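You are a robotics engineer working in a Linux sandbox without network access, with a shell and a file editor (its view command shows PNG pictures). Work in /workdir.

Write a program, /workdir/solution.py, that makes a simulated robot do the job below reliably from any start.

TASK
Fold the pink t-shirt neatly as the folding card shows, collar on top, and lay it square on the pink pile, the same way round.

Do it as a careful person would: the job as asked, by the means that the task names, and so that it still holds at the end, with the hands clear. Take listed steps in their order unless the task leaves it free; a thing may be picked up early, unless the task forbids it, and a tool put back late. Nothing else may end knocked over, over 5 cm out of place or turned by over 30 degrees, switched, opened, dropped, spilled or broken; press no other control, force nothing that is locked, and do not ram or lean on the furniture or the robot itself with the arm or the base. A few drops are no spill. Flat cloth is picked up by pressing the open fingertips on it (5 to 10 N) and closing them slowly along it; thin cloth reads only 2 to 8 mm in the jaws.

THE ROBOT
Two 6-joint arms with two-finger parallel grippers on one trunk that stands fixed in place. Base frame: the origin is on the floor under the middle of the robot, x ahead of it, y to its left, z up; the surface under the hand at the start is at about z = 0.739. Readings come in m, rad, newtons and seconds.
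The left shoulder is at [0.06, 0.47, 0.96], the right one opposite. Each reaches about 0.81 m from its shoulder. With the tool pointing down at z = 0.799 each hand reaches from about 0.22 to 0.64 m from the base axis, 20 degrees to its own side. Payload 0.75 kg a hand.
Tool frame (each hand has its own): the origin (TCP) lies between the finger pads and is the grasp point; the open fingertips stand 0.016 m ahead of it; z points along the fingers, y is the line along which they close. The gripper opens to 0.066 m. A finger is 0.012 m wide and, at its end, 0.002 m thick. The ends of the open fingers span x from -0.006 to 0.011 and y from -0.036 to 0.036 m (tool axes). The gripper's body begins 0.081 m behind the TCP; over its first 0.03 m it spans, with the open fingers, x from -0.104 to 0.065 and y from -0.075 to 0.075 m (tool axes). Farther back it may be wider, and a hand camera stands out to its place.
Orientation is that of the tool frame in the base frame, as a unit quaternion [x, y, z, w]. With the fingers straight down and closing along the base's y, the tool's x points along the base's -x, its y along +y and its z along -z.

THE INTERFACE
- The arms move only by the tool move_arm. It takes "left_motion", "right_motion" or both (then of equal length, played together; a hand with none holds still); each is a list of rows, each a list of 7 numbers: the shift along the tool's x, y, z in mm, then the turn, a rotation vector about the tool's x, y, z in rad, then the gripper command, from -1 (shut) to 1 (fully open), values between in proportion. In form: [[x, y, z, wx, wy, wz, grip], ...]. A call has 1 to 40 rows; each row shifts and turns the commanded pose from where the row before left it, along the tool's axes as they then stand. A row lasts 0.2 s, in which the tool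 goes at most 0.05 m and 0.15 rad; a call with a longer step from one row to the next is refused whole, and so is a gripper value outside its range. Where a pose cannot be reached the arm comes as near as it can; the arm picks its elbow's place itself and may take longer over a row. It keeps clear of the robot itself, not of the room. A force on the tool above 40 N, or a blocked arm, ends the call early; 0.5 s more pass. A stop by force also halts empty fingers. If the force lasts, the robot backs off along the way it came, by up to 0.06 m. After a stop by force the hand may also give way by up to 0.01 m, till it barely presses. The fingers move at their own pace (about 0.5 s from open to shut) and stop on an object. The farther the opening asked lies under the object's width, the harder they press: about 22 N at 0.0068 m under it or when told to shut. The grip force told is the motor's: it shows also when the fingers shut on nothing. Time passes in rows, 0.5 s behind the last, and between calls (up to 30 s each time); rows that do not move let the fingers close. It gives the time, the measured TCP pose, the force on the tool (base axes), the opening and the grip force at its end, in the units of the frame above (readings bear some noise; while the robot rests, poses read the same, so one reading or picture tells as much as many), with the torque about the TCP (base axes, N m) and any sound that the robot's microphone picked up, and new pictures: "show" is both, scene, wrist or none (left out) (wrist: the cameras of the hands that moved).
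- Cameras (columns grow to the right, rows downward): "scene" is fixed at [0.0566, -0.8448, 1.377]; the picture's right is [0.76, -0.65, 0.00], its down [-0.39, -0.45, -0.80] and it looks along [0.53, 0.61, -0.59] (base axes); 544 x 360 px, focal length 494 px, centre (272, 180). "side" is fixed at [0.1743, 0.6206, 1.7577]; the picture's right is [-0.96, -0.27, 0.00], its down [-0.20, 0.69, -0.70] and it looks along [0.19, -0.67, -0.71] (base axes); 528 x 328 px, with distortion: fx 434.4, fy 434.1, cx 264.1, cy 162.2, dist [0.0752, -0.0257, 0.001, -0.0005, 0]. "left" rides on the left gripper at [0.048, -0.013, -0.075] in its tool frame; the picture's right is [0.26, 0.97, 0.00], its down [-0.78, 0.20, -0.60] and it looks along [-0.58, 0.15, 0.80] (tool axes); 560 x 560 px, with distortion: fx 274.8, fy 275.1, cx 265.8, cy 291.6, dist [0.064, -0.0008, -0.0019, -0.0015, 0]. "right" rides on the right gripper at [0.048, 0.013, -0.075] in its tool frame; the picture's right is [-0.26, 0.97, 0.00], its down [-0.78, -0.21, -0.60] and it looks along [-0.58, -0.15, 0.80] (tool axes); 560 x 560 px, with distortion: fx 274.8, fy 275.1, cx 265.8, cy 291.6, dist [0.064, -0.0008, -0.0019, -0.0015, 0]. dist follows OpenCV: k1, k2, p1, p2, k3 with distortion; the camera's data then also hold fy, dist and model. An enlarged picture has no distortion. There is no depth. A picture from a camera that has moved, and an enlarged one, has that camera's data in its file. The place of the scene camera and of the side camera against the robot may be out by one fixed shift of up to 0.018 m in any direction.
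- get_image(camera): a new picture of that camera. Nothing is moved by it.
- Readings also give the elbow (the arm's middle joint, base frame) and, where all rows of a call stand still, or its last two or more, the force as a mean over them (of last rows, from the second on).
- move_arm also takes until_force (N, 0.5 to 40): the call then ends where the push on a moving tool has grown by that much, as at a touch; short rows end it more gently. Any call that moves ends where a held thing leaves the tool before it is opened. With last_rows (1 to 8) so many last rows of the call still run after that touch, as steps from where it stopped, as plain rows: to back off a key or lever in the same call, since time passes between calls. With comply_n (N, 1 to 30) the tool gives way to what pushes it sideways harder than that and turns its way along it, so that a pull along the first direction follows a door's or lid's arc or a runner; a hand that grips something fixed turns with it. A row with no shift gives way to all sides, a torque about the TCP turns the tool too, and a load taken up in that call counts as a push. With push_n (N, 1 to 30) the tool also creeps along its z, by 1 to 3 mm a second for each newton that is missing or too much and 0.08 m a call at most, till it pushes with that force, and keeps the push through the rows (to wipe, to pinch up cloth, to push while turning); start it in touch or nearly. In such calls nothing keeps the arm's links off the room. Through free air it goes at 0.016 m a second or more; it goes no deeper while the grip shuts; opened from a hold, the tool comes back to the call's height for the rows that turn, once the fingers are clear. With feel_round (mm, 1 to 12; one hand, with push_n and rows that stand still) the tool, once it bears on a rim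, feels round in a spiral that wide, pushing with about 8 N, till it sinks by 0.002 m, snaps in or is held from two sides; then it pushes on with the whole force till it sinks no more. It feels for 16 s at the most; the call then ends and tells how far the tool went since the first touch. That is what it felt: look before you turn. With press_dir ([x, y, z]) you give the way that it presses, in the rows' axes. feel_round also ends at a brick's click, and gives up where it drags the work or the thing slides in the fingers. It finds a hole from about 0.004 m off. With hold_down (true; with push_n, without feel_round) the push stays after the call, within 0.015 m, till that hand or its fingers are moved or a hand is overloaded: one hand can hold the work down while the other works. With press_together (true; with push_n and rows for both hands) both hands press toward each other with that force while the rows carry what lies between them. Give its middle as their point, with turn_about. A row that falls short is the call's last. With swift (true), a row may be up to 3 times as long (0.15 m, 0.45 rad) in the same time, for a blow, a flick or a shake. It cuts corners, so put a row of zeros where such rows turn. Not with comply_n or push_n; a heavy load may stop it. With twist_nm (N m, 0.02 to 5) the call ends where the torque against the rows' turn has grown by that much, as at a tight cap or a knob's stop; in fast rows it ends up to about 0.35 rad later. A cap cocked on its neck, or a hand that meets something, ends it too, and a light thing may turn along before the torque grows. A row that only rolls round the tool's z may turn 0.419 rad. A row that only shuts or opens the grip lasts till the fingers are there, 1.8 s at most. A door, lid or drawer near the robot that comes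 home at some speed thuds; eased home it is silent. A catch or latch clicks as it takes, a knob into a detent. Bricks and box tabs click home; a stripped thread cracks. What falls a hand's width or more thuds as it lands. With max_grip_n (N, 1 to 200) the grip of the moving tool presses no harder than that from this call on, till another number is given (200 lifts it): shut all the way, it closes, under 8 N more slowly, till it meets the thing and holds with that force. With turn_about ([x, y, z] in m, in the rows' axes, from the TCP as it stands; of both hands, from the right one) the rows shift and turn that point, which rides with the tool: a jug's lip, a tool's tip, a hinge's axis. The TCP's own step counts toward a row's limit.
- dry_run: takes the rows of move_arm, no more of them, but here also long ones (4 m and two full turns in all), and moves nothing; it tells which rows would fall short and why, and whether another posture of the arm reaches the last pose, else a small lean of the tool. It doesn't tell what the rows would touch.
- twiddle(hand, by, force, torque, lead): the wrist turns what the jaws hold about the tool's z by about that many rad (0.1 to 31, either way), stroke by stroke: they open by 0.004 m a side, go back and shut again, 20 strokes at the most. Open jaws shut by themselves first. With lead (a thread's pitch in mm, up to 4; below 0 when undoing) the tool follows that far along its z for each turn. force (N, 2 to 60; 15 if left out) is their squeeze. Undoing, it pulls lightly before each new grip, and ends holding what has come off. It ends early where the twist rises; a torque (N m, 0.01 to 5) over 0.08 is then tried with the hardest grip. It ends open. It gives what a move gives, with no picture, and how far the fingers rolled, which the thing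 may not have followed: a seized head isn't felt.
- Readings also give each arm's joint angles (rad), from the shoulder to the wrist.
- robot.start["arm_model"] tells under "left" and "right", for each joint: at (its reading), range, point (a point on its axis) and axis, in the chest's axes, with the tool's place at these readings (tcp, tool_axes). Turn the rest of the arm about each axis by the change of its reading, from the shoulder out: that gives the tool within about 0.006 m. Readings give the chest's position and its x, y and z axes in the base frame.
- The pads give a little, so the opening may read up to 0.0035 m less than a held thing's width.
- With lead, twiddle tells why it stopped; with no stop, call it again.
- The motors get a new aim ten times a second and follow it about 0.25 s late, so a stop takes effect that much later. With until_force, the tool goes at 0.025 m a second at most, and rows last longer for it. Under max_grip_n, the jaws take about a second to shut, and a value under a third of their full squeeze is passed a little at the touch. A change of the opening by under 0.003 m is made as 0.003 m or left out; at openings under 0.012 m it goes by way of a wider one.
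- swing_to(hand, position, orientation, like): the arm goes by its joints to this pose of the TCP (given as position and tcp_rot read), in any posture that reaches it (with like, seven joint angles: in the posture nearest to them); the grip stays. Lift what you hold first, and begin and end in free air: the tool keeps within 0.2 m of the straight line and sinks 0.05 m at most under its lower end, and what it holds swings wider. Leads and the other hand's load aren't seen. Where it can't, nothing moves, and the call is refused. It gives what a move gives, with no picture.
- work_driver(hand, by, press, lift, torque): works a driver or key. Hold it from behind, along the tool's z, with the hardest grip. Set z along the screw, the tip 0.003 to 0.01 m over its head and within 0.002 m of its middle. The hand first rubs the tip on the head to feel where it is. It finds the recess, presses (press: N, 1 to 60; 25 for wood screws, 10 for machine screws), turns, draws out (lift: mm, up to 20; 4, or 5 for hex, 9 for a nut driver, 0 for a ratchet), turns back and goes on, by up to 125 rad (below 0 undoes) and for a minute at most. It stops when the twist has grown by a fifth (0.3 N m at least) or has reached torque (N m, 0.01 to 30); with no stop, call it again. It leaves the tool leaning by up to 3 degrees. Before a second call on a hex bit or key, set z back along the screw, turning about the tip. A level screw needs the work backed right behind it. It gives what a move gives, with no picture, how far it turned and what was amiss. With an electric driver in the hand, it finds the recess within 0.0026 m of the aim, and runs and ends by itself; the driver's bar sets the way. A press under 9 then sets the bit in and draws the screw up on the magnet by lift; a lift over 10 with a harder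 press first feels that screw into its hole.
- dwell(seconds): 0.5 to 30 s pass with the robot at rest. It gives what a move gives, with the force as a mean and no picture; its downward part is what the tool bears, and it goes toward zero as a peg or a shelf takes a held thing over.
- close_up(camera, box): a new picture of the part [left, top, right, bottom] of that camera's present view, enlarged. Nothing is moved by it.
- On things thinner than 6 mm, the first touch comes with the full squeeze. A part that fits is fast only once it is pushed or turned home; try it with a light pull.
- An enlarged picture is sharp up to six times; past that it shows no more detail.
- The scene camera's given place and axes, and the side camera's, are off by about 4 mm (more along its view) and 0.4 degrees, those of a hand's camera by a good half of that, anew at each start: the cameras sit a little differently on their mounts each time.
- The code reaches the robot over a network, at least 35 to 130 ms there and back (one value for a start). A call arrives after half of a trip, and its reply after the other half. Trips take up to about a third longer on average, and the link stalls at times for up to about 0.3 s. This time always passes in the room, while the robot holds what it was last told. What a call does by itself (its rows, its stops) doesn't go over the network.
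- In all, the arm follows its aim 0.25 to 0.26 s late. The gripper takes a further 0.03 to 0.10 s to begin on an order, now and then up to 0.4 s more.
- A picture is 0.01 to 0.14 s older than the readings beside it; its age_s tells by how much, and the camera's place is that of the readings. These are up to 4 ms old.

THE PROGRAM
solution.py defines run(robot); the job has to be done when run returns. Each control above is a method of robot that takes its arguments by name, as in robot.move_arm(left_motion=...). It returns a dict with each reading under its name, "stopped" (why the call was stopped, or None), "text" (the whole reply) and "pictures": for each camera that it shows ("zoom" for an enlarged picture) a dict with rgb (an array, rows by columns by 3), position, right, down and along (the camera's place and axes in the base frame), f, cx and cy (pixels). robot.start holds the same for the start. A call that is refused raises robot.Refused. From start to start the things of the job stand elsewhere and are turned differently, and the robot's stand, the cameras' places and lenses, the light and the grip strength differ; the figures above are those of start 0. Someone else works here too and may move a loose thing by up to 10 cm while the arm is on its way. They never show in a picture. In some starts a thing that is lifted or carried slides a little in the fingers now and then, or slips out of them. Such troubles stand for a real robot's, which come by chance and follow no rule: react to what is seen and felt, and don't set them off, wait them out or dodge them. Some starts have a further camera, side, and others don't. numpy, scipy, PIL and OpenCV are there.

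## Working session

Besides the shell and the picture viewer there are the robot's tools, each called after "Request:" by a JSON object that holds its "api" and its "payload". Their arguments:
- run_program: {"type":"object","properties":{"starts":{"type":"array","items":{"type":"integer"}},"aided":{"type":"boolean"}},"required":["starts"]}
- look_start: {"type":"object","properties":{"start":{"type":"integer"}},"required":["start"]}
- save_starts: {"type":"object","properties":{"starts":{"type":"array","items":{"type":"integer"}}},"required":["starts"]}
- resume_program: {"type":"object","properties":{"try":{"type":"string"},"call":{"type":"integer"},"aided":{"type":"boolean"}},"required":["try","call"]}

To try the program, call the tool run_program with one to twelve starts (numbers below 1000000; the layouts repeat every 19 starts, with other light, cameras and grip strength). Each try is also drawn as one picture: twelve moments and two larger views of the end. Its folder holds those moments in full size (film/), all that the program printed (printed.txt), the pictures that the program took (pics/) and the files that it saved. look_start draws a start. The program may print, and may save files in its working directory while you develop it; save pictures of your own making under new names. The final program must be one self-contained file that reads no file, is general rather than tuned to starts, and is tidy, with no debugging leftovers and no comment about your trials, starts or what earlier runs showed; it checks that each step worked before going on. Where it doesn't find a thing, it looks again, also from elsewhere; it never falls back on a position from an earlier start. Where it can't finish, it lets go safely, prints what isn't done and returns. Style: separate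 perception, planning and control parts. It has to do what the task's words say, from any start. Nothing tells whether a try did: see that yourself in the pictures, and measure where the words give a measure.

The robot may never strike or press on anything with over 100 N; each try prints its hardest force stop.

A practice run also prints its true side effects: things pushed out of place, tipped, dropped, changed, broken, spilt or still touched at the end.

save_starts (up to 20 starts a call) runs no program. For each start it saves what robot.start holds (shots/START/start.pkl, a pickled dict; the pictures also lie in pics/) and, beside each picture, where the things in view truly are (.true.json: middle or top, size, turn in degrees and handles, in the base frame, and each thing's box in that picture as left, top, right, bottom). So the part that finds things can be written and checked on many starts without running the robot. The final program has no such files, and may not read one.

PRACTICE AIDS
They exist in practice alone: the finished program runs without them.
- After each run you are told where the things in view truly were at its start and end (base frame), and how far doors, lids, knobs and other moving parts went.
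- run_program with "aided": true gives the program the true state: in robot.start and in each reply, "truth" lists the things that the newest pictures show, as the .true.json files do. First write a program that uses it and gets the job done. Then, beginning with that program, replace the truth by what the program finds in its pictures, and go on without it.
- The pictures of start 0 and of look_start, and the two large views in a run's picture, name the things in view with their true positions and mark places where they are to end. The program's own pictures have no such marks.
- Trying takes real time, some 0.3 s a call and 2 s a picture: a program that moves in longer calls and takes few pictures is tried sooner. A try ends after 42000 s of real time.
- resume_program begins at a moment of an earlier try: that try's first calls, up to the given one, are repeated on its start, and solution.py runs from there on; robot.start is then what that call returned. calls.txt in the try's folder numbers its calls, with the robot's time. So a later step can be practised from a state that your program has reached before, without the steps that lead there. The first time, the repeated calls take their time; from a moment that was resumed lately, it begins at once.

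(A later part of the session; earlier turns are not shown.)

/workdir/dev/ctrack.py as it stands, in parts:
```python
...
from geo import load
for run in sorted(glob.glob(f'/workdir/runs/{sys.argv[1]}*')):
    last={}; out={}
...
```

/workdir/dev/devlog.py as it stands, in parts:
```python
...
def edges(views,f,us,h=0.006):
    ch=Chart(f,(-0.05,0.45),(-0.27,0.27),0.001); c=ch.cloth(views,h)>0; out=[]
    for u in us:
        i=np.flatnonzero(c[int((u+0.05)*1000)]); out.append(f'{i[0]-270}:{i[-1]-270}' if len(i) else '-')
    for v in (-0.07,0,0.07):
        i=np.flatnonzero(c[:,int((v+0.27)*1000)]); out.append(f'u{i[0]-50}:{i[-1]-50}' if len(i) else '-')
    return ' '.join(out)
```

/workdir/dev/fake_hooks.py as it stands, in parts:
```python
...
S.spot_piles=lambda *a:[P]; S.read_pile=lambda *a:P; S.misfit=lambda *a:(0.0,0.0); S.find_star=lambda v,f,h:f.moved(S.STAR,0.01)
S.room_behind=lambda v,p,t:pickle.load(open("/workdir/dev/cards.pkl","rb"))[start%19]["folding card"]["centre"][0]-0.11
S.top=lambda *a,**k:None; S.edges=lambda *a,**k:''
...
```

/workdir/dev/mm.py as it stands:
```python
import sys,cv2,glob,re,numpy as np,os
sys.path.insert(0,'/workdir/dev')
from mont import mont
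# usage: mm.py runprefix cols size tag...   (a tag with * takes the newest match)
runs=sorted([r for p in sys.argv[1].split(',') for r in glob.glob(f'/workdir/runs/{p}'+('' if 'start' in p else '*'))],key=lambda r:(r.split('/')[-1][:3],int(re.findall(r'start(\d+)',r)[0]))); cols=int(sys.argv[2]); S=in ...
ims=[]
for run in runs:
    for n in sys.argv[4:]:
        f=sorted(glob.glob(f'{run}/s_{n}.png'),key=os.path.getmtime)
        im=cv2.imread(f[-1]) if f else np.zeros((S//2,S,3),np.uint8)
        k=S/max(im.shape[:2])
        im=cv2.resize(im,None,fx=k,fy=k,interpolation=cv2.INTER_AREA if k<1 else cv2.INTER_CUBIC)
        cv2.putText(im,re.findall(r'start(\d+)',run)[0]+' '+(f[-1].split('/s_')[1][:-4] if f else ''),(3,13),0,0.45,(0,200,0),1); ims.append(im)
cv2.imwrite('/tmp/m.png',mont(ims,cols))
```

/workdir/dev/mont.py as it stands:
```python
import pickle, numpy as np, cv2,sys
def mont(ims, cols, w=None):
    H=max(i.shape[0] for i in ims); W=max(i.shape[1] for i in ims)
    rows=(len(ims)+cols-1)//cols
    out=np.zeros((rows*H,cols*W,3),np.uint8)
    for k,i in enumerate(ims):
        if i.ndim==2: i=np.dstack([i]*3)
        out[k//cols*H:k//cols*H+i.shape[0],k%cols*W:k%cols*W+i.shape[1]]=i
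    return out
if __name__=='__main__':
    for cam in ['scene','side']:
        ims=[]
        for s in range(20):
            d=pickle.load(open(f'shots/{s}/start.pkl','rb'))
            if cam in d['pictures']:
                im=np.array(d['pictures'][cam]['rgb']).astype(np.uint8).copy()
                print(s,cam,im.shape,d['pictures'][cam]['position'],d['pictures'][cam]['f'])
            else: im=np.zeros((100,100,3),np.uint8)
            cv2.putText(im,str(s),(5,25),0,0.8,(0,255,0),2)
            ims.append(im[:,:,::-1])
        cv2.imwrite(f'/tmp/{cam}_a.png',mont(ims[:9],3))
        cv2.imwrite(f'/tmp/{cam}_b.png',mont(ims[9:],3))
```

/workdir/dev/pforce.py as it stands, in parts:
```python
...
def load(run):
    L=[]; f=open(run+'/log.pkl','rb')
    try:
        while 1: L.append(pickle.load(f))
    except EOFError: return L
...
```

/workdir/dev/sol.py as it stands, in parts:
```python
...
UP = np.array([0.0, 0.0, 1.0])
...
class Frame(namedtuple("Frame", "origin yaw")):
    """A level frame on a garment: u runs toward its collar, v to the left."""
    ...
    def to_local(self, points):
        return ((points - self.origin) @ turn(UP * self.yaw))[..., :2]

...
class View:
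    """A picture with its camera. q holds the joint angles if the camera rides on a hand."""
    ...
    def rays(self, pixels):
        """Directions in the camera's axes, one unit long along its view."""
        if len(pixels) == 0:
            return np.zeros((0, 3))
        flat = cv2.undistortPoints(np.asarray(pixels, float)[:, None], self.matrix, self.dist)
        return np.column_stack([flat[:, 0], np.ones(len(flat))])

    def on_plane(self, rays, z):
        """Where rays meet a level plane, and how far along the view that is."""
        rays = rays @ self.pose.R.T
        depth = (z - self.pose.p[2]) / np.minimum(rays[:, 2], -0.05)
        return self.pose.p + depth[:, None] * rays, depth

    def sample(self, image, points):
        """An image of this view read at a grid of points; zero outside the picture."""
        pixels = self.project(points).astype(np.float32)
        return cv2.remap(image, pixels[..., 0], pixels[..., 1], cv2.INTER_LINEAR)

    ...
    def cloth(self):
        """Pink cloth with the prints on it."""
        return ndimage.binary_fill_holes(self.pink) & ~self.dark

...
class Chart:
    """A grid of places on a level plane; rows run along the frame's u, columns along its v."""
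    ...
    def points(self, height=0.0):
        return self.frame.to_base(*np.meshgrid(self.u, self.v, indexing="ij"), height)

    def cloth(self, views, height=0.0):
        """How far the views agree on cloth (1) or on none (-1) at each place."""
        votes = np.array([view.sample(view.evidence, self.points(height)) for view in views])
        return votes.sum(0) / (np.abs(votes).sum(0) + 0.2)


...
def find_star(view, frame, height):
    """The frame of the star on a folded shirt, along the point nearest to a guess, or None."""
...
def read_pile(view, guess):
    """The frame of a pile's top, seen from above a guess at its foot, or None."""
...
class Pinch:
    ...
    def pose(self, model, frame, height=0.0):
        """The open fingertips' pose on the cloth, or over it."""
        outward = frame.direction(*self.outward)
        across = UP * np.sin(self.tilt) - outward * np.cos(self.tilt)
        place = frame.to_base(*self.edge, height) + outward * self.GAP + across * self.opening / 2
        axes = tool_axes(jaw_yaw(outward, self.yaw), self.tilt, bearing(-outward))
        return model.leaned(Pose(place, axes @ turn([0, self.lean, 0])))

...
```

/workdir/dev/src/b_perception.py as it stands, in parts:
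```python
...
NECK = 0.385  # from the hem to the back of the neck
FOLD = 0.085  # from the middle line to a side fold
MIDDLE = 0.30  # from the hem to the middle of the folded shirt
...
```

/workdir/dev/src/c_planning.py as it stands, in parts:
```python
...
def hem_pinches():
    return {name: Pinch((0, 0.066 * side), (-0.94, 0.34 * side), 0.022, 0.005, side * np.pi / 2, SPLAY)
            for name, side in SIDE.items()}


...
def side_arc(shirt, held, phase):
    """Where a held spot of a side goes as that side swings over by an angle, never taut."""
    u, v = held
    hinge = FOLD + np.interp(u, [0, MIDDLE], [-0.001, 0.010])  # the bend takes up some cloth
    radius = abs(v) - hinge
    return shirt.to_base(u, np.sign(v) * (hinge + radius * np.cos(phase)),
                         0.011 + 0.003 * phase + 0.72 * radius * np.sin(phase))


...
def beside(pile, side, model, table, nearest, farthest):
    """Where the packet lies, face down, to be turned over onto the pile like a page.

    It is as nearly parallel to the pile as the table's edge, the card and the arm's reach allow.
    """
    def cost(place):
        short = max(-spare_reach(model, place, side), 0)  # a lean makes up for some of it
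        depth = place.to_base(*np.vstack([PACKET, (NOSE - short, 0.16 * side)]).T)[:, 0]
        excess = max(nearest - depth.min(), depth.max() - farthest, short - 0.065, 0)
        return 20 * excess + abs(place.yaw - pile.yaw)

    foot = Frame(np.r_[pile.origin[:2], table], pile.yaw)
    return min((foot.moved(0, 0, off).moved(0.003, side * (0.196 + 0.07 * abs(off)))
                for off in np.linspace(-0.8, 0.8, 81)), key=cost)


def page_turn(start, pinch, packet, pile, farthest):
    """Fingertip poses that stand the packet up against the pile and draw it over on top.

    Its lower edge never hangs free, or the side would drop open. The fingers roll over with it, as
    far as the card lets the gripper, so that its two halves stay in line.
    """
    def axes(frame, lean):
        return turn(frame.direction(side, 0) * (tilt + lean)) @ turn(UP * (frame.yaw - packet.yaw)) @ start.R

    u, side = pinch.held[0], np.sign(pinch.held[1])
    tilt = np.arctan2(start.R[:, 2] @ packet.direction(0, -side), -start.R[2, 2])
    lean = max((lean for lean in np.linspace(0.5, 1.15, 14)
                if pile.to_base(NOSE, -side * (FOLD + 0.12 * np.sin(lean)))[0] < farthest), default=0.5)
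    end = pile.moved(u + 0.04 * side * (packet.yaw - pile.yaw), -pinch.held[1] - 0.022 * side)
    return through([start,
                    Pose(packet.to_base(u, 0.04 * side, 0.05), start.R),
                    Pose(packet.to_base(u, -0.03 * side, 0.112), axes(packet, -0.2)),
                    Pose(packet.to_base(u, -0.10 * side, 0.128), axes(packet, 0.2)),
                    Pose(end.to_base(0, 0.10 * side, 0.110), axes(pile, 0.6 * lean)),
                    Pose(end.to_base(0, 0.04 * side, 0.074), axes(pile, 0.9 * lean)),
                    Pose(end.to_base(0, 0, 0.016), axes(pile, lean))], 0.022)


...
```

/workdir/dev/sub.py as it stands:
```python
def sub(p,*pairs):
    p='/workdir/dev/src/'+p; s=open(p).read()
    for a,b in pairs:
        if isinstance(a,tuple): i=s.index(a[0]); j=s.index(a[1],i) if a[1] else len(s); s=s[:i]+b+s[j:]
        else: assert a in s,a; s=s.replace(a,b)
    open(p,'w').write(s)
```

Request:
{"api": "run_program", "payload": {"starts": [4010,4012,4015,4016,4018,4019,4020,4021,4022,4023,4024,4026]}}

```text
start 4010: the program ran to its end; ended at 217 s after 149 calls; force stops 0; side effects: none; picture: runs/035_start4010/film.png
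truly, at the start (base frame, m): pink t-shirt middle [0.425, 0.074, 0.746], its own corners (two of the hem, then the upper outer ends) [[0.234, -0.094, 0.746], [0.208, 0.206, 0.746], [0.506, 0.312, 0.747], [0.546, -0.147, 0.747]], the middle of its top edge [0.605, 0.09, 0.746], 100% lying open
truly, at the end (base frame, m): pink t-shirt middle [0.489, -0.387, 0.796], its own corners (two of the hem, then the upper outer ends) [[0.605, -0.372, 0.793], [0.558, -0.454, 0.79], [0.527, -0.349, 0.794], [0.487, -0.416, 0.794]], the middle of its top edge [0.582, -0.405, 0.797], 29% lying open; folded pink t-shirt middle [0.497, -0.39, 0.774], turned -109.0 degrees; folded pink t-shirt middle [0.5, -0.388, 0.754], turned -111.0 degrees
Done: the shirt is folded and lies square on the pile.

start 4012: the program ran to its end; ended at 206 s after 148 calls; force stops 0; side effects: none; picture: runs/035_start4012/film.png
truly, at the start (base frame, m): pink t-shirt middle [0.426, -0.112, 0.736], its own corners (two of the hem, then the upper outer ends) [[0.205, -0.238, 0.735], [0.239, 0.061, 0.736], [0.552, 0.105, 0.736], [0.5, -0.352, 0.736]], the middle of its top edge [0.605, -0.132, 0.735], 100% lying open; folded pink t-shirt middle [0.379, -0.537, 0.764], turned -83.0 degrees; folded pink t-shirt middle [0.385, -0.53, 0.743], turned -86.0 degrees; folding card middle [0.686, -0.485, 0.866], turned -86.0 degrees
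truly, at the end (base frame, m): pink t-shirt middle [0.373, -0.538, 0.786], its own corners (two of the hem, then the upper outer ends) [[0.465, -0.48, 0.781], [0.471, -0.576, 0.779], [0.397, -0.495, 0.781], [0.403, -0.571, 0.791]], the middle of its top edge [0.467, -0.528, 0.782], 29% lying open; folded pink t-shirt middle [0.38, -0.539, 0.764], turned -83.0 degrees; folded pink t-shirt middle [0.385, -0.531, 0.743], turned -86.0 degrees
Done: the shirt is folded and lies square on the pile.

start 4015: the program ran to its end; ended at 198 s after 142 calls; force stops 0; side effects: none; picture: runs/035_start4015/film.png
truly, at the start (base frame, m): pink t-shirt middle [0.411, 0.066, 0.744], its own corners (two of the hem, then the upper outer ends) [[0.225, -0.107, 0.744], [0.189, 0.192, 0.744], [0.484, 0.307, 0.745], [0.538, -0.15, 0.745]], the middle of its top edge [0.59, 0.088, 0.744], 100% lying open; folded pink t-shirt middle [0.38, -0.455, 0.772], turned -99.0 degrees
truly, at the end (base frame, m): pink t-shirt middle [0.369, -0.457, 0.794], its own corners (two of the hem, then the upper outer ends) [[0.471, -0.429, 0.79], [0.455, -0.509, 0.791], [0.4, -0.421, 0.792], [0.378, -0.495, 0.796]], the middle of its top edge [0.466, -0.463, 0.789], 28% lying open; folded pink t-shirt middle [0.38, -0.455, 0.772], turned -99.0 degrees; folded pink t-shirt middle [0.385, -0.451, 0.752], turned -101.0 degrees; folding card middle [0.636, -0.406, 0.875], turned -87.0 degrees
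Done: the shirt is folded and lies square on the pile.

start 4016: the program ran to its end; ended at 210 s after 147 calls; force stops 0; side effects: none; picture: runs/035_start4016/film.png
truly, at the start (base frame, m): pink t-shirt middle [0.446, -0.051, 0.737], its own corners (two of the hem, then the upper outer ends) [[0.269, -0.233, 0.736], [0.219, 0.064, 0.737], [0.508, 0.193, 0.737], [0.584, -0.261, 0.737]], the middle of its top edge [0.624, -0.02, 0.736], 100% lying open; folded pink t-shirt middle [0.403, -0.452, 0.765], turned -68.0 degrees; folded pink t-shirt middle [0.405, -0.441, 0.744], turned -71.0 degrees
truly, at the end (base frame, m): pink t-shirt middle [0.395, -0.456, 0.787], its own corners (two of the hem, then the upper outer ends) [[0.471, -0.376, 0.785], [0.496, -0.462, 0.784], [0.404, -0.402, 0.784], [0.429, -0.478, 0.787]], the middle of its top edge [0.485, -0.418, 0.781], 28% lying open; folded pink t-shirt middle [0.403, -0.452, 0.765], turned -68.0 degrees; folded pink t-shirt middle [0.405, -0.441, 0.744], turned -71.0 degrees
Done: the shirt is folded and lies square on the pile.

start 4018: the program ran to its end; ended at 195 s after 141 calls; force stops 0; side effects: none; picture: runs/035_start4018/film.png
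truly, at the start (base frame, m): pink t-shirt middle [0.426, -0.003, 0.733], its own corners (two of the hem, then the upper outer ends) [[0.238, -0.174, 0.732], [0.206, 0.125, 0.733], [0.502, 0.237, 0.733], [0.551, -0.221, 0.733]], the middle of its top edge [0.605, 0.016, 0.732], 100% lying open; folded pink t-shirt middle [0.409, -0.4, 0.761], turned -87.0 degrees; folded pink t-shirt middle [0.414, -0.395, 0.74], turned -89.0 degrees
truly, at the end (base frame, m): pink t-shirt middle [0.401, -0.403, 0.784], its own corners (two of the hem, then the upper outer ends) [[0.496, -0.358, 0.78], [0.49, -0.441, 0.779], [0.427, -0.355, 0.781], [0.423, -0.44, 0.79]], the middle of its top edge [0.496, -0.393, 0.779], 28% lying open; folded pink t-shirt middle [0.409, -0.4, 0.761], turned -87.0 degrees; folded pink t-shirt middle [0.414, -0.395, 0.74], turned -89.0 degrees
Done: the shirt is folded and lies square on the pile.

start 4019: the program ran to its end; ended at 209 s after 147 calls; force stops 0; side effects: none; picture: runs/035_start4019/film.png
truly, at the start (base frame, m): pink t-shirt middle [0.406, 0.042, 0.741], its own corners (two of the hem, then the upper outer ends) [[0.203, -0.111, 0.74], [0.199, 0.19, 0.741], [0.504, 0.274, 0.741], [0.51, -0.187, 0.741]], the middle of its top edge [0.586, 0.045, 0.74], 100% lying open; folded pink t-shirt middle [0.379, -0.407, 0.769], turned -87.0 degrees; folded pink t-shirt middle [0.385, -0.401, 0.748], turned -90.0 degrees
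truly, at the end (base frame, m): pink t-shirt middle [0.366, -0.411, 0.791], its own corners (two of the hem, then the upper outer ends) [[0.47, -0.363, 0.791], [0.457, -0.458, 0.787], [0.395, -0.369, 0.787], [0.378, -0.462, 0.792]], the middle of its top edge [0.463, -0.403, 0.79], 28% lying open; folded pink t-shirt middle [0.379, -0.409, 0.769], turned -87.0 degrees; folded pink t-shirt middle [0.385, -0.404, 0.748], turned -89.0 degrees
Done: the shirt is folded and lies square on the pile.

start 4020: the program ran to its end; ended at 199 s after 134 calls; force stops 0; side effects: none; picture: runs/035_start4020/film.png
truly, at the start (base frame, m): pink t-shirt middle [0.418, 0.121, 0.734], its own corners (two of the hem, then the upper outer ends) [[0.237, -0.058, 0.733], [0.194, 0.24, 0.734], [0.485, 0.363, 0.735], [0.551, -0.093, 0.735]], the middle of its top edge [0.597, 0.146, 0.733], 100% lying open; folded pink t-shirt middle [0.374, -0.339, 0.762], turned -59.0 degrees; folded pink t-shirt middle [0.374, -0.332, 0.742], turned -61.0 degrees
truly, at the end (base frame, m): pink t-shirt middle [0.364, -0.347, 0.784], its own corners (two of the hem, then the upper outer ends) [[0.434, -0.264, 0.785], [0.46, -0.342, 0.782], [0.375, -0.297, 0.788], [0.398, -0.378, 0.786]], the middle of its top edge [0.447, -0.299, 0.781], 28% lying open; folded pink t-shirt middle [0.374, -0.339, 0.762], turned -59.0 degrees; folded pink t-shirt middle [0.374, -0.332, 0.742], turned -61.0 degrees; folding card middle [0.649, -0.389, 0.864], turned -86.0 degrees
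Done: the shirt is folded and lies square on the pile.

start 4021: the program ran to its end; ended at 201 s after 149 calls; force stops 0; side effects: none; picture: runs/035_start4021/film.png
truly, at the start (base frame, m): pink t-shirt middle [0.465, 0.091, 0.745], its own corners (two of the hem, then the upper outer ends) [[0.286, -0.089, 0.744], [0.239, 0.208, 0.745], [0.529, 0.334, 0.746], [0.6, -0.121, 0.746]], the middle of its top edge [0.643, 0.119, 0.744], 100% lying open; folded pink t-shirt middle [0.405, -0.286, 0.773], turned -89.0 degrees; folded pink t-shirt middle [0.41, -0.281, 0.753], turned -92.0 degrees
truly, at the end (base frame, m): pink t-shirt middle [0.399, -0.292, 0.796], its own corners (two of the hem, then the upper outer ends) [[0.505, -0.242, 0.79], [0.484, -0.335, 0.786], [0.427, -0.244, 0.793], [0.4, -0.344, 0.799]], the middle of its top edge [0.493, -0.286, 0.794], 27% lying open; folded pink t-shirt middle [0.405, -0.286, 0.773], turned -89.0 degrees; folded pink t-shirt middle [0.41, -0.281, 0.753], turned -92.0 degrees
Done: the shirt is folded and lies square on the pile.

start 4022: the program ran to its end; ended at 226 s after 156 calls; force stops 0; side effects: none; picture: runs/035_start4022/film.png
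truly, at the start (base frame, m): pink t-shirt middle [0.405, -0.123, 0.734], its own corners (two of the hem, then the upper outer ends) [[0.182, -0.243, 0.733], [0.223, 0.055, 0.734], [0.537, 0.092, 0.734], [0.474, -0.364, 0.734]], the middle of its top edge [0.584, -0.147, 0.733], 100% lying open; folded pink t-shirt middle [0.34, -0.482, 0.762], turned -109.0 degrees; folded pink t-shirt middle [0.344, -0.479, 0.741], turned -112.0 degrees; folding card middle [0.684, -0.602, 0.864], turned -92.0 degrees
truly, at the end (base frame, m): pink t-shirt middle [0.331, -0.477, 0.784], its own corners (two of the hem, then the upper outer ends) [[0.436, -0.475, 0.781], [0.407, -0.552, 0.782], [0.368, -0.44, 0.785], [0.344, -0.523, 0.785]], the middle of its top edge [0.421, -0.509, 0.784], 28% lying open; folded pink t-shirt middle [0.34, -0.482, 0.762], turned -109.0 degrees; folded pink t-shirt middle [0.344, -0.479, 0.741], turned -112.0 degrees
Done: the shirt is folded and lies square on the pile.

start 4023: the program ran to its end; ended at 209 s after 153 calls; force stops 0; side effects: none; picture: runs/035_start4023/film.png
truly, at the start (base frame, m): pink t-shirt middle [0.431, -0.045, 0.736], its own corners (two of the hem, then the upper outer ends) [[0.232, -0.204, 0.736], [0.22, 0.097, 0.737], [0.522, 0.189, 0.737], [0.541, -0.271, 0.737]], the middle of its top edge [0.611, -0.038, 0.736], 100% lying open; folded pink t-shirt middle [0.388, -0.437, 0.765], turned -74.0 degrees; folded pink t-shirt middle [0.391, -0.427, 0.744], turned -76.0 degrees; folding card middle [0.66, -0.445, 0.867], turned -95.0 degrees
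truly, at the end (base frame, m): pink t-shirt middle [0.378, -0.44, 0.787], its own corners (two of the hem, then the upper outer ends) [[0.46, -0.363, 0.78], [0.471, -0.444, 0.782], [0.391, -0.386, 0.785], [0.393, -0.468, 0.786]], the middle of its top edge [0.469, -0.407, 0.782], 28% lying open; folded pink t-shirt middle [0.388, -0.437, 0.765], turned -74.0 degrees; folded pink t-shirt middle [0.391, -0.427, 0.744], turned -76.0 degrees
Done: the shirt is folded and lies square on the pile.

start 4024: the program ran to its end; ended at 213 s after 144 calls; force stops 0; side effects: none; picture: runs/035_start4024/film.png
truly, at the start (base frame, m): pink t-shirt middle [0.415, -0.084, 0.75], its own corners (two of the hem, then the upper outer ends) [[0.203, -0.225, 0.75], [0.217, 0.076, 0.751], [0.527, 0.141, 0.751], [0.505, -0.319, 0.751]], the middle of its top edge [0.595, -0.092, 0.75], 100% lying open; folded pink t-shirt middle [0.409, -0.549, 0.779], turned -123.0 degrees; folded pink t-shirt middle [0.41, -0.544, 0.758], turned -125.0 degrees
truly, at the end (base frame, m): pink t-shirt middle [0.399, -0.548, 0.801], its own corners (two of the hem, then the upper outer ends) [[0.511, -0.561, 0.796], [0.444, -0.638, 0.793], [0.448, -0.528, 0.798], [0.396, -0.59, 0.801]], the middle of its top edge [0.48, -0.597, 0.795], 29% lying open; folded pink t-shirt middle [0.409, -0.549, 0.779], turned -123.0 degrees
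Done: the shirt is folded and lies square on the pile.

start 4026: the program ran to its end; ended at 202 s after 137 calls; force stops 0; side effects: none; picture: runs/035_start4026/film.png
truly, at the start (base frame, m): pink t-shirt middle [0.459, -0.018, 0.745], its own corners (two of the hem, then the upper outer ends) [[0.25, -0.163, 0.744], [0.258, 0.138, 0.745], [0.566, 0.209, 0.746], [0.554, -0.251, 0.746]], the middle of its top edge [0.639, -0.023, 0.744], 100% lying open; folded pink t-shirt middle [0.363, -0.338, 0.773], turned -109.0 degrees; folded pink t-shirt middle [0.367, -0.335, 0.753], turned -112.0 degrees
truly, at the end (base frame, m): pink t-shirt middle [0.353, -0.335, 0.795], its own corners (two of the hem, then the upper outer ends) [[0.457, -0.321, 0.791], [0.421, -0.404, 0.789], [0.398, -0.304, 0.793], [0.361, -0.364, 0.792]], the middle of its top edge [0.443, -0.367, 0.787], 29% lying open; folded pink t-shirt middle [0.363, -0.338, 0.773], turned -110.0 degrees; folded pink t-shirt middle [0.367, -0.335, 0.753], turned -112.0 degrees
Done: the shirt is folded and lies square on the pile.
```

```bash
cd /workdir && cp solution.py dev/solution_035.py && ls runs/035_start4010 runs/035_start4010/film; ls runs/035_start4010/pics | tail -8; cat $(ls runs/035_start4010/pics/*.json | tail -1); cat runs/035_start4010/printed.txt; tail -5 runs/035_start4010/calls.txt
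```

```text
runs/035_start4010:
calls.txt
film
film.png
pics
printed.txt
solution.py

runs/035_start4010/film:
00_0s.png
01_19s.png
02_31s.png
03_48s.png
04_65s.png
05_83s.png
06_94s.png
07_114s.png
08_138s.png
09_168s.png
10_188s.png
11_217s.png
157_right.json
157_right.png
159_right.json
159_right.png
171_right.json
171_right.png
176_right.json
176_right.png
{"position": [0.5007, -0.3943, 1.1184], "right": [0.3151, 0.9487, 0.0241], "down": [0.9168, -0.3109, 0.2507], "along": [0.2454, -0.0569, -0.9678], "f": 274.8, "cx": 265.8, "cy": 291.6, "fy": 275.1, "dist": [0.064, -0.0008, -0.0019, -0.0015, 0], "model": "radial", "age_s": 0.12}Done: the shirt is folded and lies square on the pile.
145 210.3 s move_arm
146 213.6 s move_arm
147 213.7 s get_image
148 214.7 s move_arm
149 216.5 s move_arm
```

```bash
cd /workdir && cat > dev/final.py <<'EOF'
"""End picture of clean-build tries, with the pile's outline (from the last look before the turn) drawn in."""
import sys,glob,re,json,cv2,numpy as np
sys.path.insert(0,'/workdir/dev')
from sol import *
from mont import mont
def view(f): return View('right',dict(json.load(open(f[:-3]+'json')),rgb=cv2.imread(f)[...,::-1]))
def blob(v,ch,h):
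    m=v.sample(v.cloth.astype(np.float32),ch.points(h))>.5; l=ndimage.label(m)[0]; return l==l[len(l)//2,len(l)//2]
ims=[]
for run in sorted(glob.glob(f'/workdir/runs/{sys.argv[1]}*')):
    P=sorted(glob.glob(run+'/pics/*_right.png')); a,b=view(P[-3]),view(P[-1])
    ray=a.rays([[266,300]]); c=a.on_plane(ray,a.pose.p[2]-0.335)[0][0]
    pile=read_pile(a,Frame(c-UP*0.042,0.0)); ch=Chart(pile,(-.14,.14),(-.14,.14),0.0007)
    A,B=blob(a,ch,-0.0105),blob(b,ch,0.011)
    def ext(m):
        u=ch.u[m.sum(1)>12]; v=ch.v[m.sum(0)>12]; return np.array([u[0],u[-1],v[0],v[-1]])*1000
    ea,eb=ext(A),ext(B); s0,s1=find_star(a,pile,0),find_star(b,pile,0.018)
    hull=cv2.fillConvexPoly(np.zeros(A.shape,np.uint8),cv2.convexHull(np.argwhere(A)[:,::-1].astype(np.int32)),1)
    print(run[-9:],'edges(near,far,right,left)',np.round(eb-ea),'size',np.round([eb[1]-eb[0],eb[3]-eb[2]]),'pile',np.round([ea[1]-ea[0],ea[3]-ea[2]]),'out %.0f'%(ndimage.distance_transform_edt(hull==0)[B].max()*.7),'star',np.round(s0.to_local(s1.origin)*1000),'%.0f deg'%np.degrees(s1.yaw-pile.yaw))
    im=np.ascontiguousarray(b.sample(b.rgb,ch.points(0.011)))
    cv2.drawContours(im,cv2.findContours(A.astype(np.uint8),0,1)[0],-1,(0,170,0),1)
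    im=np.ascontiguousarray(im[::-1,::-1,::-1]); cv2.putText(im,run[-4:],(150,15),0,.55,(200,0,0),2); ims.append(im)
cv2.imwrite('/tmp/m.png',mont(ims,4))
EOF
python3 dev/final.py 035
```

```text
start4010 edges(near,far,right,left) [  1.   6. -20.   1.] size [197. 198.] pile [193. 176.] out 21 star [ 3. -1.] 7 deg
start4012 edges(near,far,right,left) [ 1.  4. -8.  6.] size [194. 186.] pile [190. 172.] out 14 star [3. 6.] 1 deg
start4015 edges(near,far,right,left) [ -9.   3. -11.   2.] size [202. 186.] pile [190. 174.] out 15 star [-1.  2.] 5 deg
start4016 edges(near,far,right,left) [-2.  5. -8.  1.] size [195. 181.] pile [188. 172.] out 12 star [1. 3.] 1 deg
start4018 edges(near,far,right,left) [ -2.   4. -12.   2.] size [198. 189.] pile [192. 175.] out 13 star [2. 4.] 2 deg
start4019 edges(near,far,right,left) [ -8.   3. -11.   3.] size [204. 190.] pile [193. 176.] out 15 star [-2.  9.] -0 deg
start4020 edges(near,far,right,left) [-10.   3. -13.   1.] size [200. 186.] pile [188. 172.] out 16 star [-3.  6.] -2 deg
start4021 edges(near,far,right,left) [  2.   6. -13.  -4.] size [196. 183.] pile [192. 174.] out 15 star [2. 5.] 3 deg
start4022 edges(near,far,right,left) [-4.  1. -6.  7.] size [193. 184.] pile [187. 172.] out 14 star [-3.  5.] 1 deg
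start4023 edges(near,far,right,left) [-6.  1. -4.  5.] size [197. 182.] pile [190. 174.] out 15 star [-2.  6.] 3 deg
start4024 edges(near,far,right,left) [ -2.   4. -13.   4.] size [195. 190.] pile [190. 173.] out 14 star [1. 2.] 3 deg
start4026 edges(near,far,right,left) [-7.  0. -8.  6.] size [194. 186.] pile [187. 172.] out 14 star [-1.  3.] 2 deg
```

View /tmp/m.png

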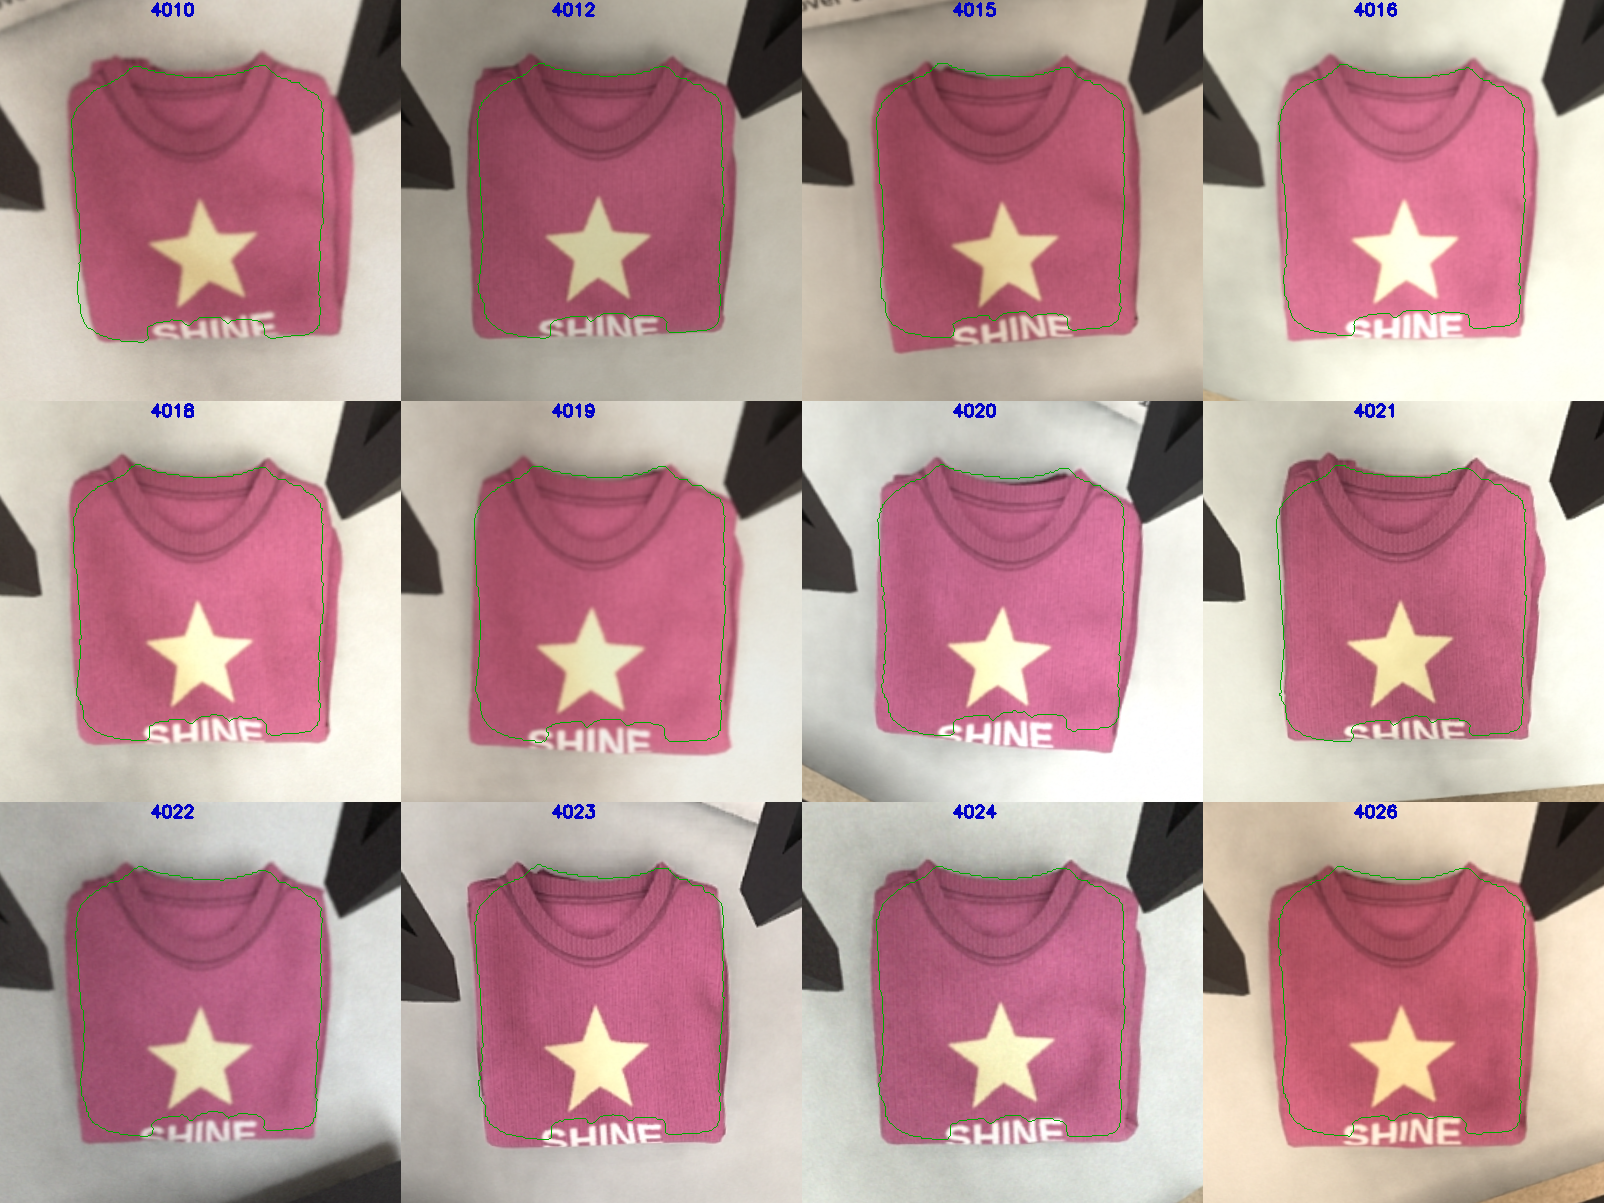

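```bash
cd /workdir && for f in $(ls -v runs/034_*/dev.txt runs/027_*/dev.txt); do echo $(echo $f | cut -c6-18) $(grep -E '^(Lx|H)[0-9] n' $f | tail -1 | sed -E 's/.*\]\], [0-9]+\)//; s/ u.*//') '|' $(grep -E '^Hx+[0-9] n' $f | tail -1 | sed -E 's/.*\]\], [0-9]+\)//; s/ u.*//') '|' $(grep -E '^P[0-9] n' $f | tail -1 | sed -E 's/.*\]\], [0-9]+\)//'); done; cat > dev/wid.py <<'EOF'
import sys,glob,cv2,numpy as np,os
from scipy import ndimage
for run in sorted(r for p in sys.argv[1].split(',') for r in glob.glob(f'/workdir/runs/{p}*')):
    out=[]
    for pat in ('P?','E1','E2'):
        f=sorted(glob.glob(f'{run}/s_{pat}.png'),key=os.path.getmtime)
        if not f: continue
        b,g,r=np.moveaxis(cv2.GaussianBlur(cv2.imread(f[-1]).astype(np.float32),(0,0),1),-1,0); d=r-g
        m=ndimage.binary_fill_holes(d>0.55*np.median(d[150:200,150:300])); l=ndimage.label(m)[0]; m=l==l[200,228]
        pts=np.argwhere(m).astype(np.float32); (cx,cy),(a,b),ang=cv2.minAreaRect(pts)
        e=[np.flatnonzero(m[int((160-u)/.7)])[[0,-1]] for u in (-75,0,50)]
        out.append(f"{pat} {min(a,b)*.7:.0f}x{max(a,b)*.7:.0f} "+' '.join(f'{160-x[0]*.7:.0f}:{160-x[1]*.7:.0f}' for x in e))
    print(run[-13:],' | '.join(out))
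EOF
python3 dev/wid.py 034; python3 dev/mm.py 034 6 300 'H1' 'P?' E2
```

```text
027_start17/d -85:85 -86:86 -79:82 -78:80 -76:77 | -81:82 -81:82 -81:80 | -205:94 -270:95 -270:88 u198:381 u196:383 u198:382
027_start20/d -84:84 -84:85 -81:83 -76:83 -74:84 | -83:79 -84:83 -81:85 | -270:93 -270:63 -270:90 u200:385 u196:383 u200:382
027_start1007 -85:85 -85:85 -82:86 -80:85 -77:84 | -83:80 -85:84 -84:81 | -204:96 -270:94 -270:93 u199:384 u197:380 u198:381
027_start1008 -82:80 -82:82 -80:82 -74:85 -72:85 | -81:77 -80:81 -82:80 | -270:92 -270:64 -270:88 u201:390 u196:380 u201:384
027_start2002 -88:85 -88:88 -83:85 -81:85 -77:84 | -83:80 -84:85 -84:84 | -254:99 -270:99 -270:100 u200:387 u197:384 u199:387
027_start2003 -83:84 -270:85 -83:84 -82:84 -83:83 | -270:82 -84:84 -86:84 | -266:88 -270:91 -270:91 u196:381 u196:385 u197:385
027_start2005 -83:82 -82:84 -79:84 -77:85 -73:86 | -82:80 -83:82 -81:81 | -179:91 -270:94 -270:92 u200:385 u196:383 u199:386
027_start2006 -270:83 -270:84 -79:85 -78:86 -78:86 | -270:78 -82:83 -86:83 | -247:85 -270:86 -270:85 u203:388 u196:383 u200:384
027_start2007 -270:83 -270:84 -270:82 -74:81 -72:80 | -270:81 -270:82 -80:82 | -270:92 -270:84 -270:89 u198:383 u196:386 u197:385
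027_start2008 -95:89 -92:88 -81:84 -81:83 -82:82 | -82:84 -86:85 -85:85 | -203:99 -270:99 -270:99 u198:381 u196:387 u197:391
027_start2015 -87:86 -87:86 -84:85 -82:85 -78:84 | -84:82 -85:84 -81:80 | -270:95 -270:63 -270:93 u200:386 u197:383 u198:386
027_start2019 -85:84 -82:85 -76:85 -70:86 -66:86 | -81:80 -81:82 -82:83 | -254:92 -270:93 -270:92 u200:384 u196:384 u200:386
034_start1008 -85:84 -85:86 -81:85 -82:83 -83:81 | -81:82 -83:84 -85:83 | -270:97 -270:72 -147:92 u198:386 u197:379 u198:385
034_start2002 -89:90 -87:87 -82:85 -80:84 -79:83 | -83:82 -84:84 -85:84 | -255:98 -270:98 -270:97 u195:382 u196:387 u198:390
034_start2008 -83:84 -80:84 -78:83 -76:83 -73:81 | -81:81 -80:82 -83:83 | -269:87 -270:88 -270:83 u200:381 u196:384 u197:385
034_start2019 -85:85 -81:86 -78:84 -70:85 -67:85 | -80:80 -76:82 -82:81 | -268:89 -270:92 -270:91 u200:386 u196:384 u198:384
034_start3002 -80:76 -84:81 -83:80 -82:79 -82:76 | -81:80 -82:82 -85:77 | -263:92 -270:93 -270:89 u198:382 u196:383 u198:385
034_start3004 -80:84 -82:84 -80:84 -77:85 -74:86 | -83:80 -82:83 -81:81 | -263:85 -270:86 -270:86 u197:382 u195:385 u198:384
034_start3006 -83:82 -83:84 -79:84 -76:86 -73:86 | -81:82 -83:83 -85:82 | -257:90 -270:87 -270:85 u197:384 u196:386 u196:387
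034_start3007 -82:83 -81:84 -79:82 -74:84 -71:83 | -82:78 -78:82 -79:83 | -266:93 -270:94 -270:88 u197:383 u195:386 u198:387
034_start3010 -79:82 -270:84 -78:84 -74:84 -71:84 | -270:79 -270:82 -79:81 | -270:86 -270:88 -270:84 u198:386 u196:385 u196:383
034_start3013 -270:86 -270:87 -83:85 -81:82 -79:78 | -270:82 -83:84 -83:81 | -257:94 -270:91 -270:87 u197:381 u198:384 u197:383
034_start3018 -81:80 -82:83 -78:85 -73:84 -71:84 | -82:77 -81:82 -80:82 | -259:86 -270:86 -270:88 u196:384 u195:387 u196:385
034_start3020 -87:85 -84:86 -77:85 -77:86 -74:86 | -79:79 -82:83 -84:81 | -259:89 -270:89 -270:88 u199:384 u196:384 u196:386
034_start1008 P? 183x196 98:-84 65:-84 89:-85 | E1 188x195 85:-93 91:-95 90:-91 | E2 188x196 85:-93 91:-95 89:-91
034_start2002 P? 184x205 97:-83 98:-86 96:-83 | E1 191x201 84:-91 93:-95 94:-94 | E2 189x201 81:-93 89:-98 91:-97
034_start2008 P? 181x201 88:-84 88:-90 84:-93 | E1 180x196 89:-77 91:-86 93:-83 | E2 181x196 89:-77 91:-86 94:-83
034_start2019 P? 178x200 91:-82 83:-86 91:-86 | E1 189x196 82:-89 79:-102 82:-99 | E2 189x195 82:-88 80:-101 82:-98
034_start3002 P? 182x201 92:-84 94:-88 91:-86 | E1 191x197 86:-90 92:-96 94:-88 | E2 188x198 85:-88 91:-96 91:-88
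034_start3004 P? 178x202 85:-88 87:-90 88:-86 | E1 183x200 88:-79 89:-88 90:-93 | E2 183x200 89:-79 90:-88 90:-92
034_start3006 P? 177x203 90:-84 86:-86 85:-88 | E1 190x201 86:-86 96:-89 100:-88 | E2 188x200 85:-85 94:-91 96:-91
034_start3007 P? 180x206 95:-83 83:-86 88:-87 | E1 187x202 84:-91 85:-97 86:-97 | E2 187x202 84:-91 84:-98 86:-95
034_start3010 P? 176x203 86:-84 82:-85 85:-86 | E1 186x197 93:-78 89:-91 87:-93 | E2 185x196 92:-79 88:-91 86:-93
034_start3013 P? 183x200 93:-86 90:-90 87:-81 | E1 190x200 89:-87 89:-96 89:-92 | E2 186x197 83:-91 84:-100 82:-93
034_start3018 P? 176x204 86:-86 86:-88 88:-86 | E1 180x198 82:-85 79:-95 79:-98 | E2 180x198 82:-84 80:-95 79:-98
034_start3020 P? 179x204 90:-84 89:-86 89:-89 | E1 184x197 84:-88 86:-95 87:-95 | E2 184x197 84:-88 86:-95 87:-94
```

View /tmp/m.png

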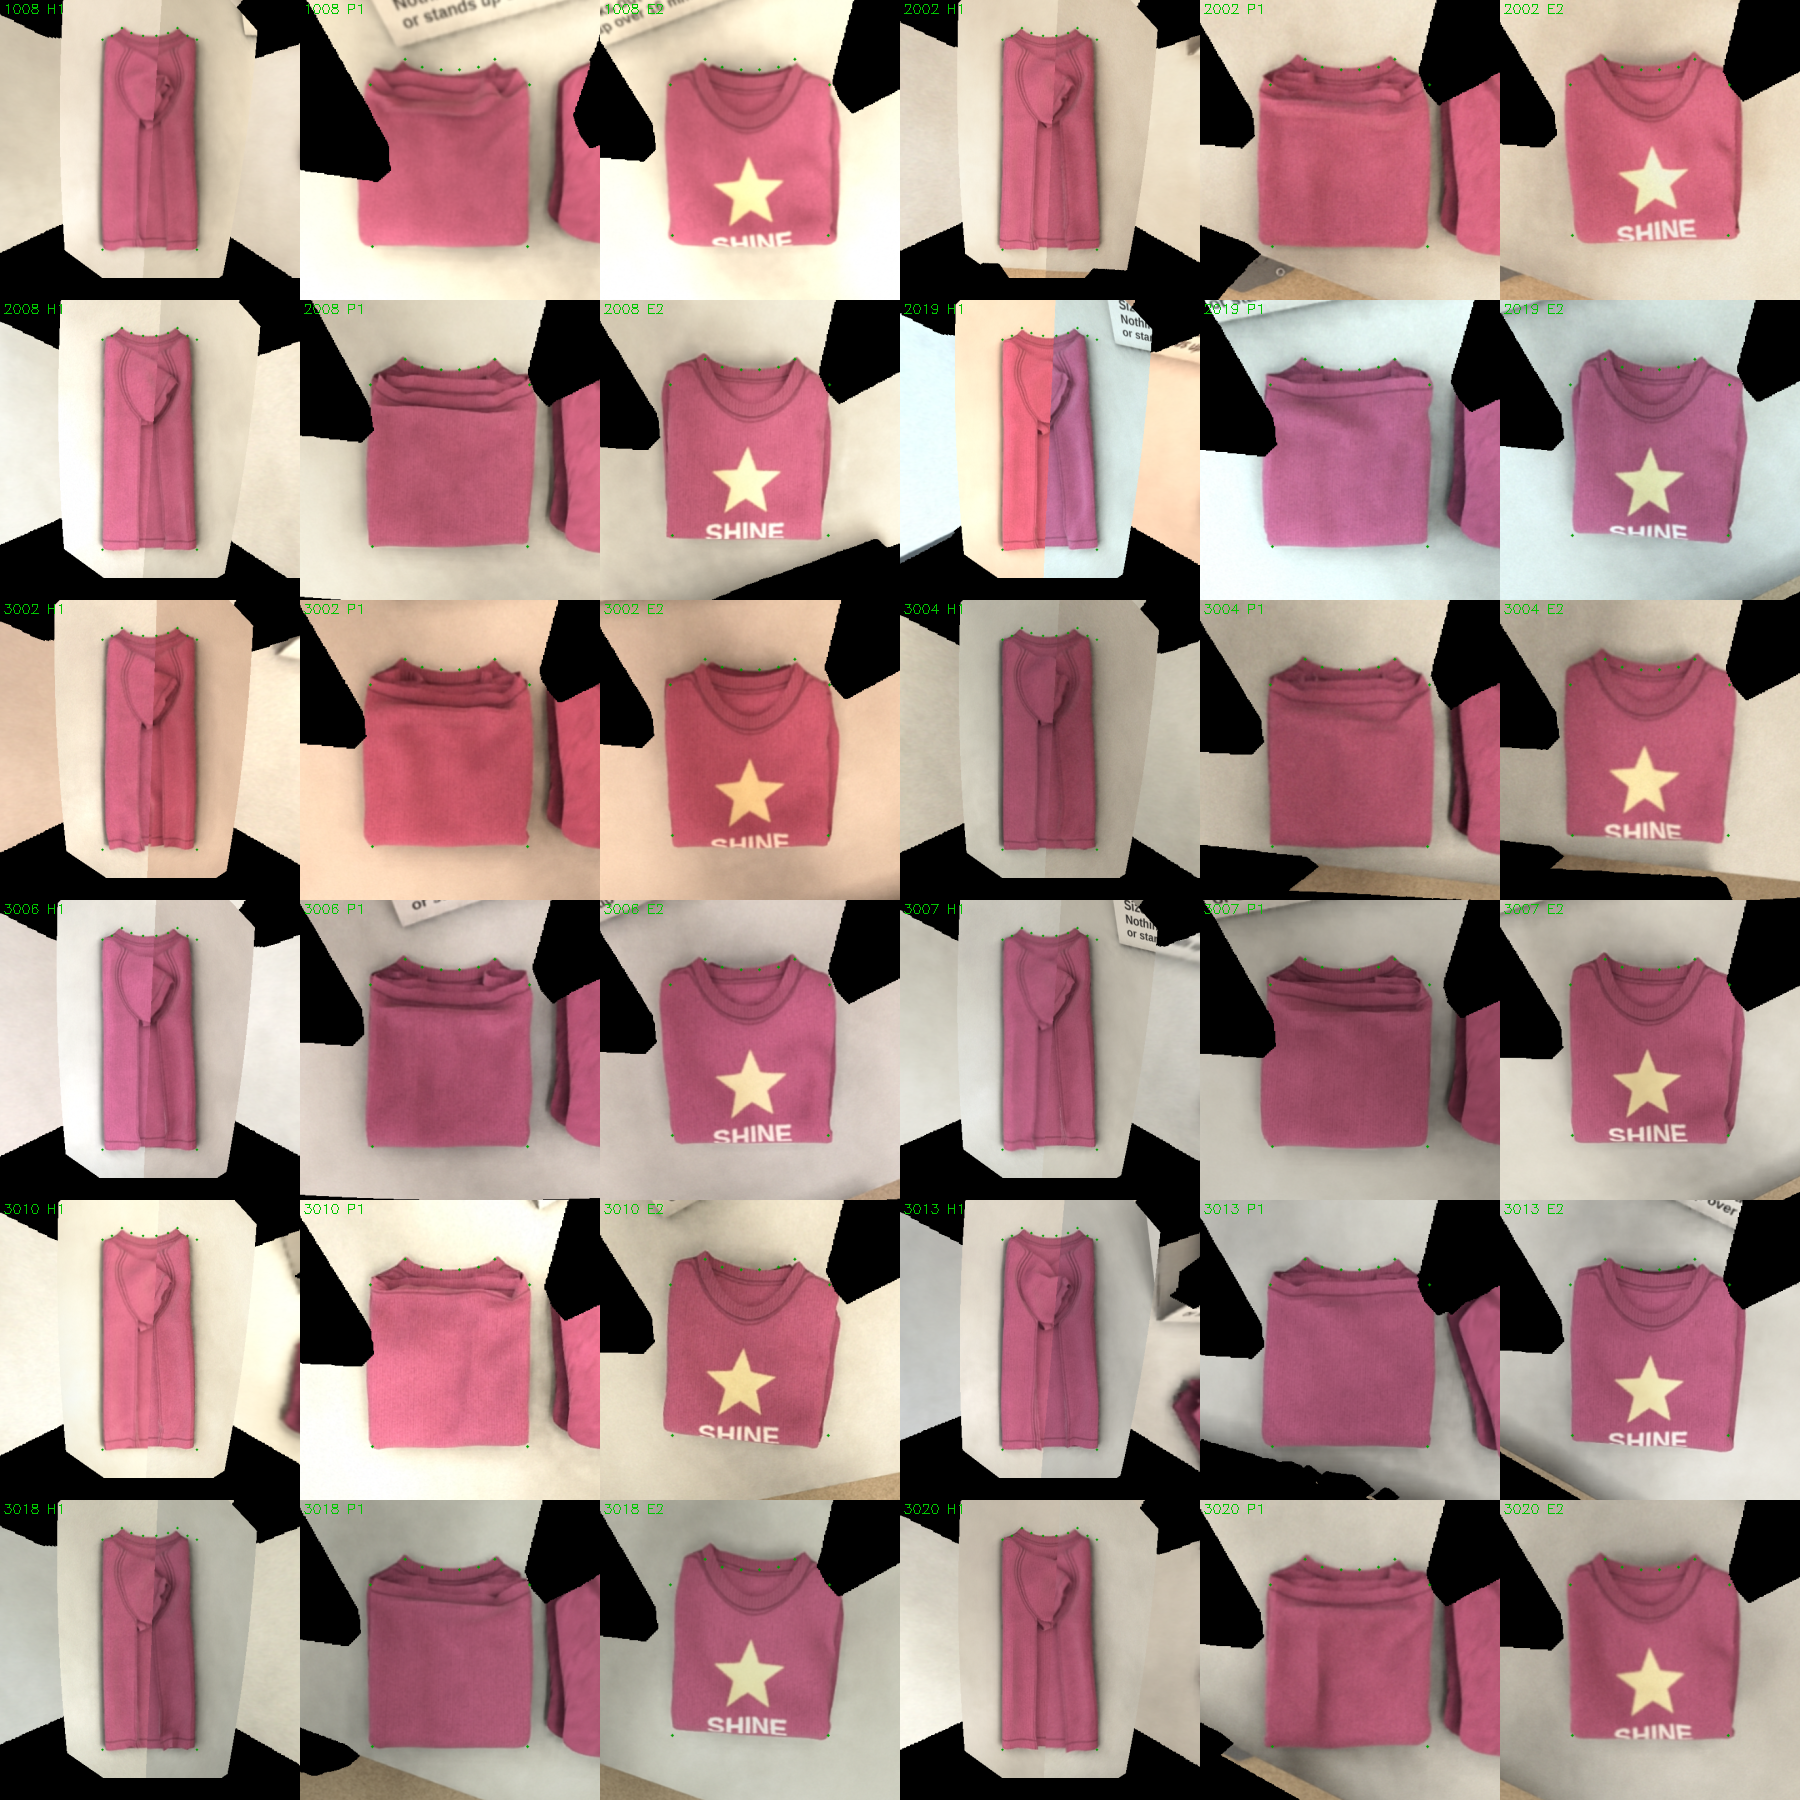

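```bash
cd /workdir && cp -r dev/src dev/src_v35 && cat > /tmp/ed.py <<'EOF'
import sys,glob; sys.path.insert(0,'/workdir/dev')
from sub import sub
sub('b_perception.py',("FOLD = 0.085","FOLD = 0.0825"))
sub('c_planning.py',("[-0.001, 0.010]","[-0.002, 0.010]"),("(0.196 + 0.07","(0.193 + 0.07"),
("-0.03 * side, 0.112","-0.03 * side, 0.109"),("-0.10 * side, 0.128","-0.10 * side, 0.124"),("0.10 * side, 0.110","0.10 * side, 0.106"))
sub('c_planning.py',("(0, 0.066 * side), (-0.94","(0, 0.065 * side), (-0.94"))
EOF
python3 /tmp/ed.py && dev/build.sh dev/hooks.py && python3 dev/fake.py 1 | grep -v "^call [67] " | tail -3
```

```text
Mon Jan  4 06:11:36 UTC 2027
Done: the shirt is folded and lies square on the pile.
clock 197.0 moves 94
```

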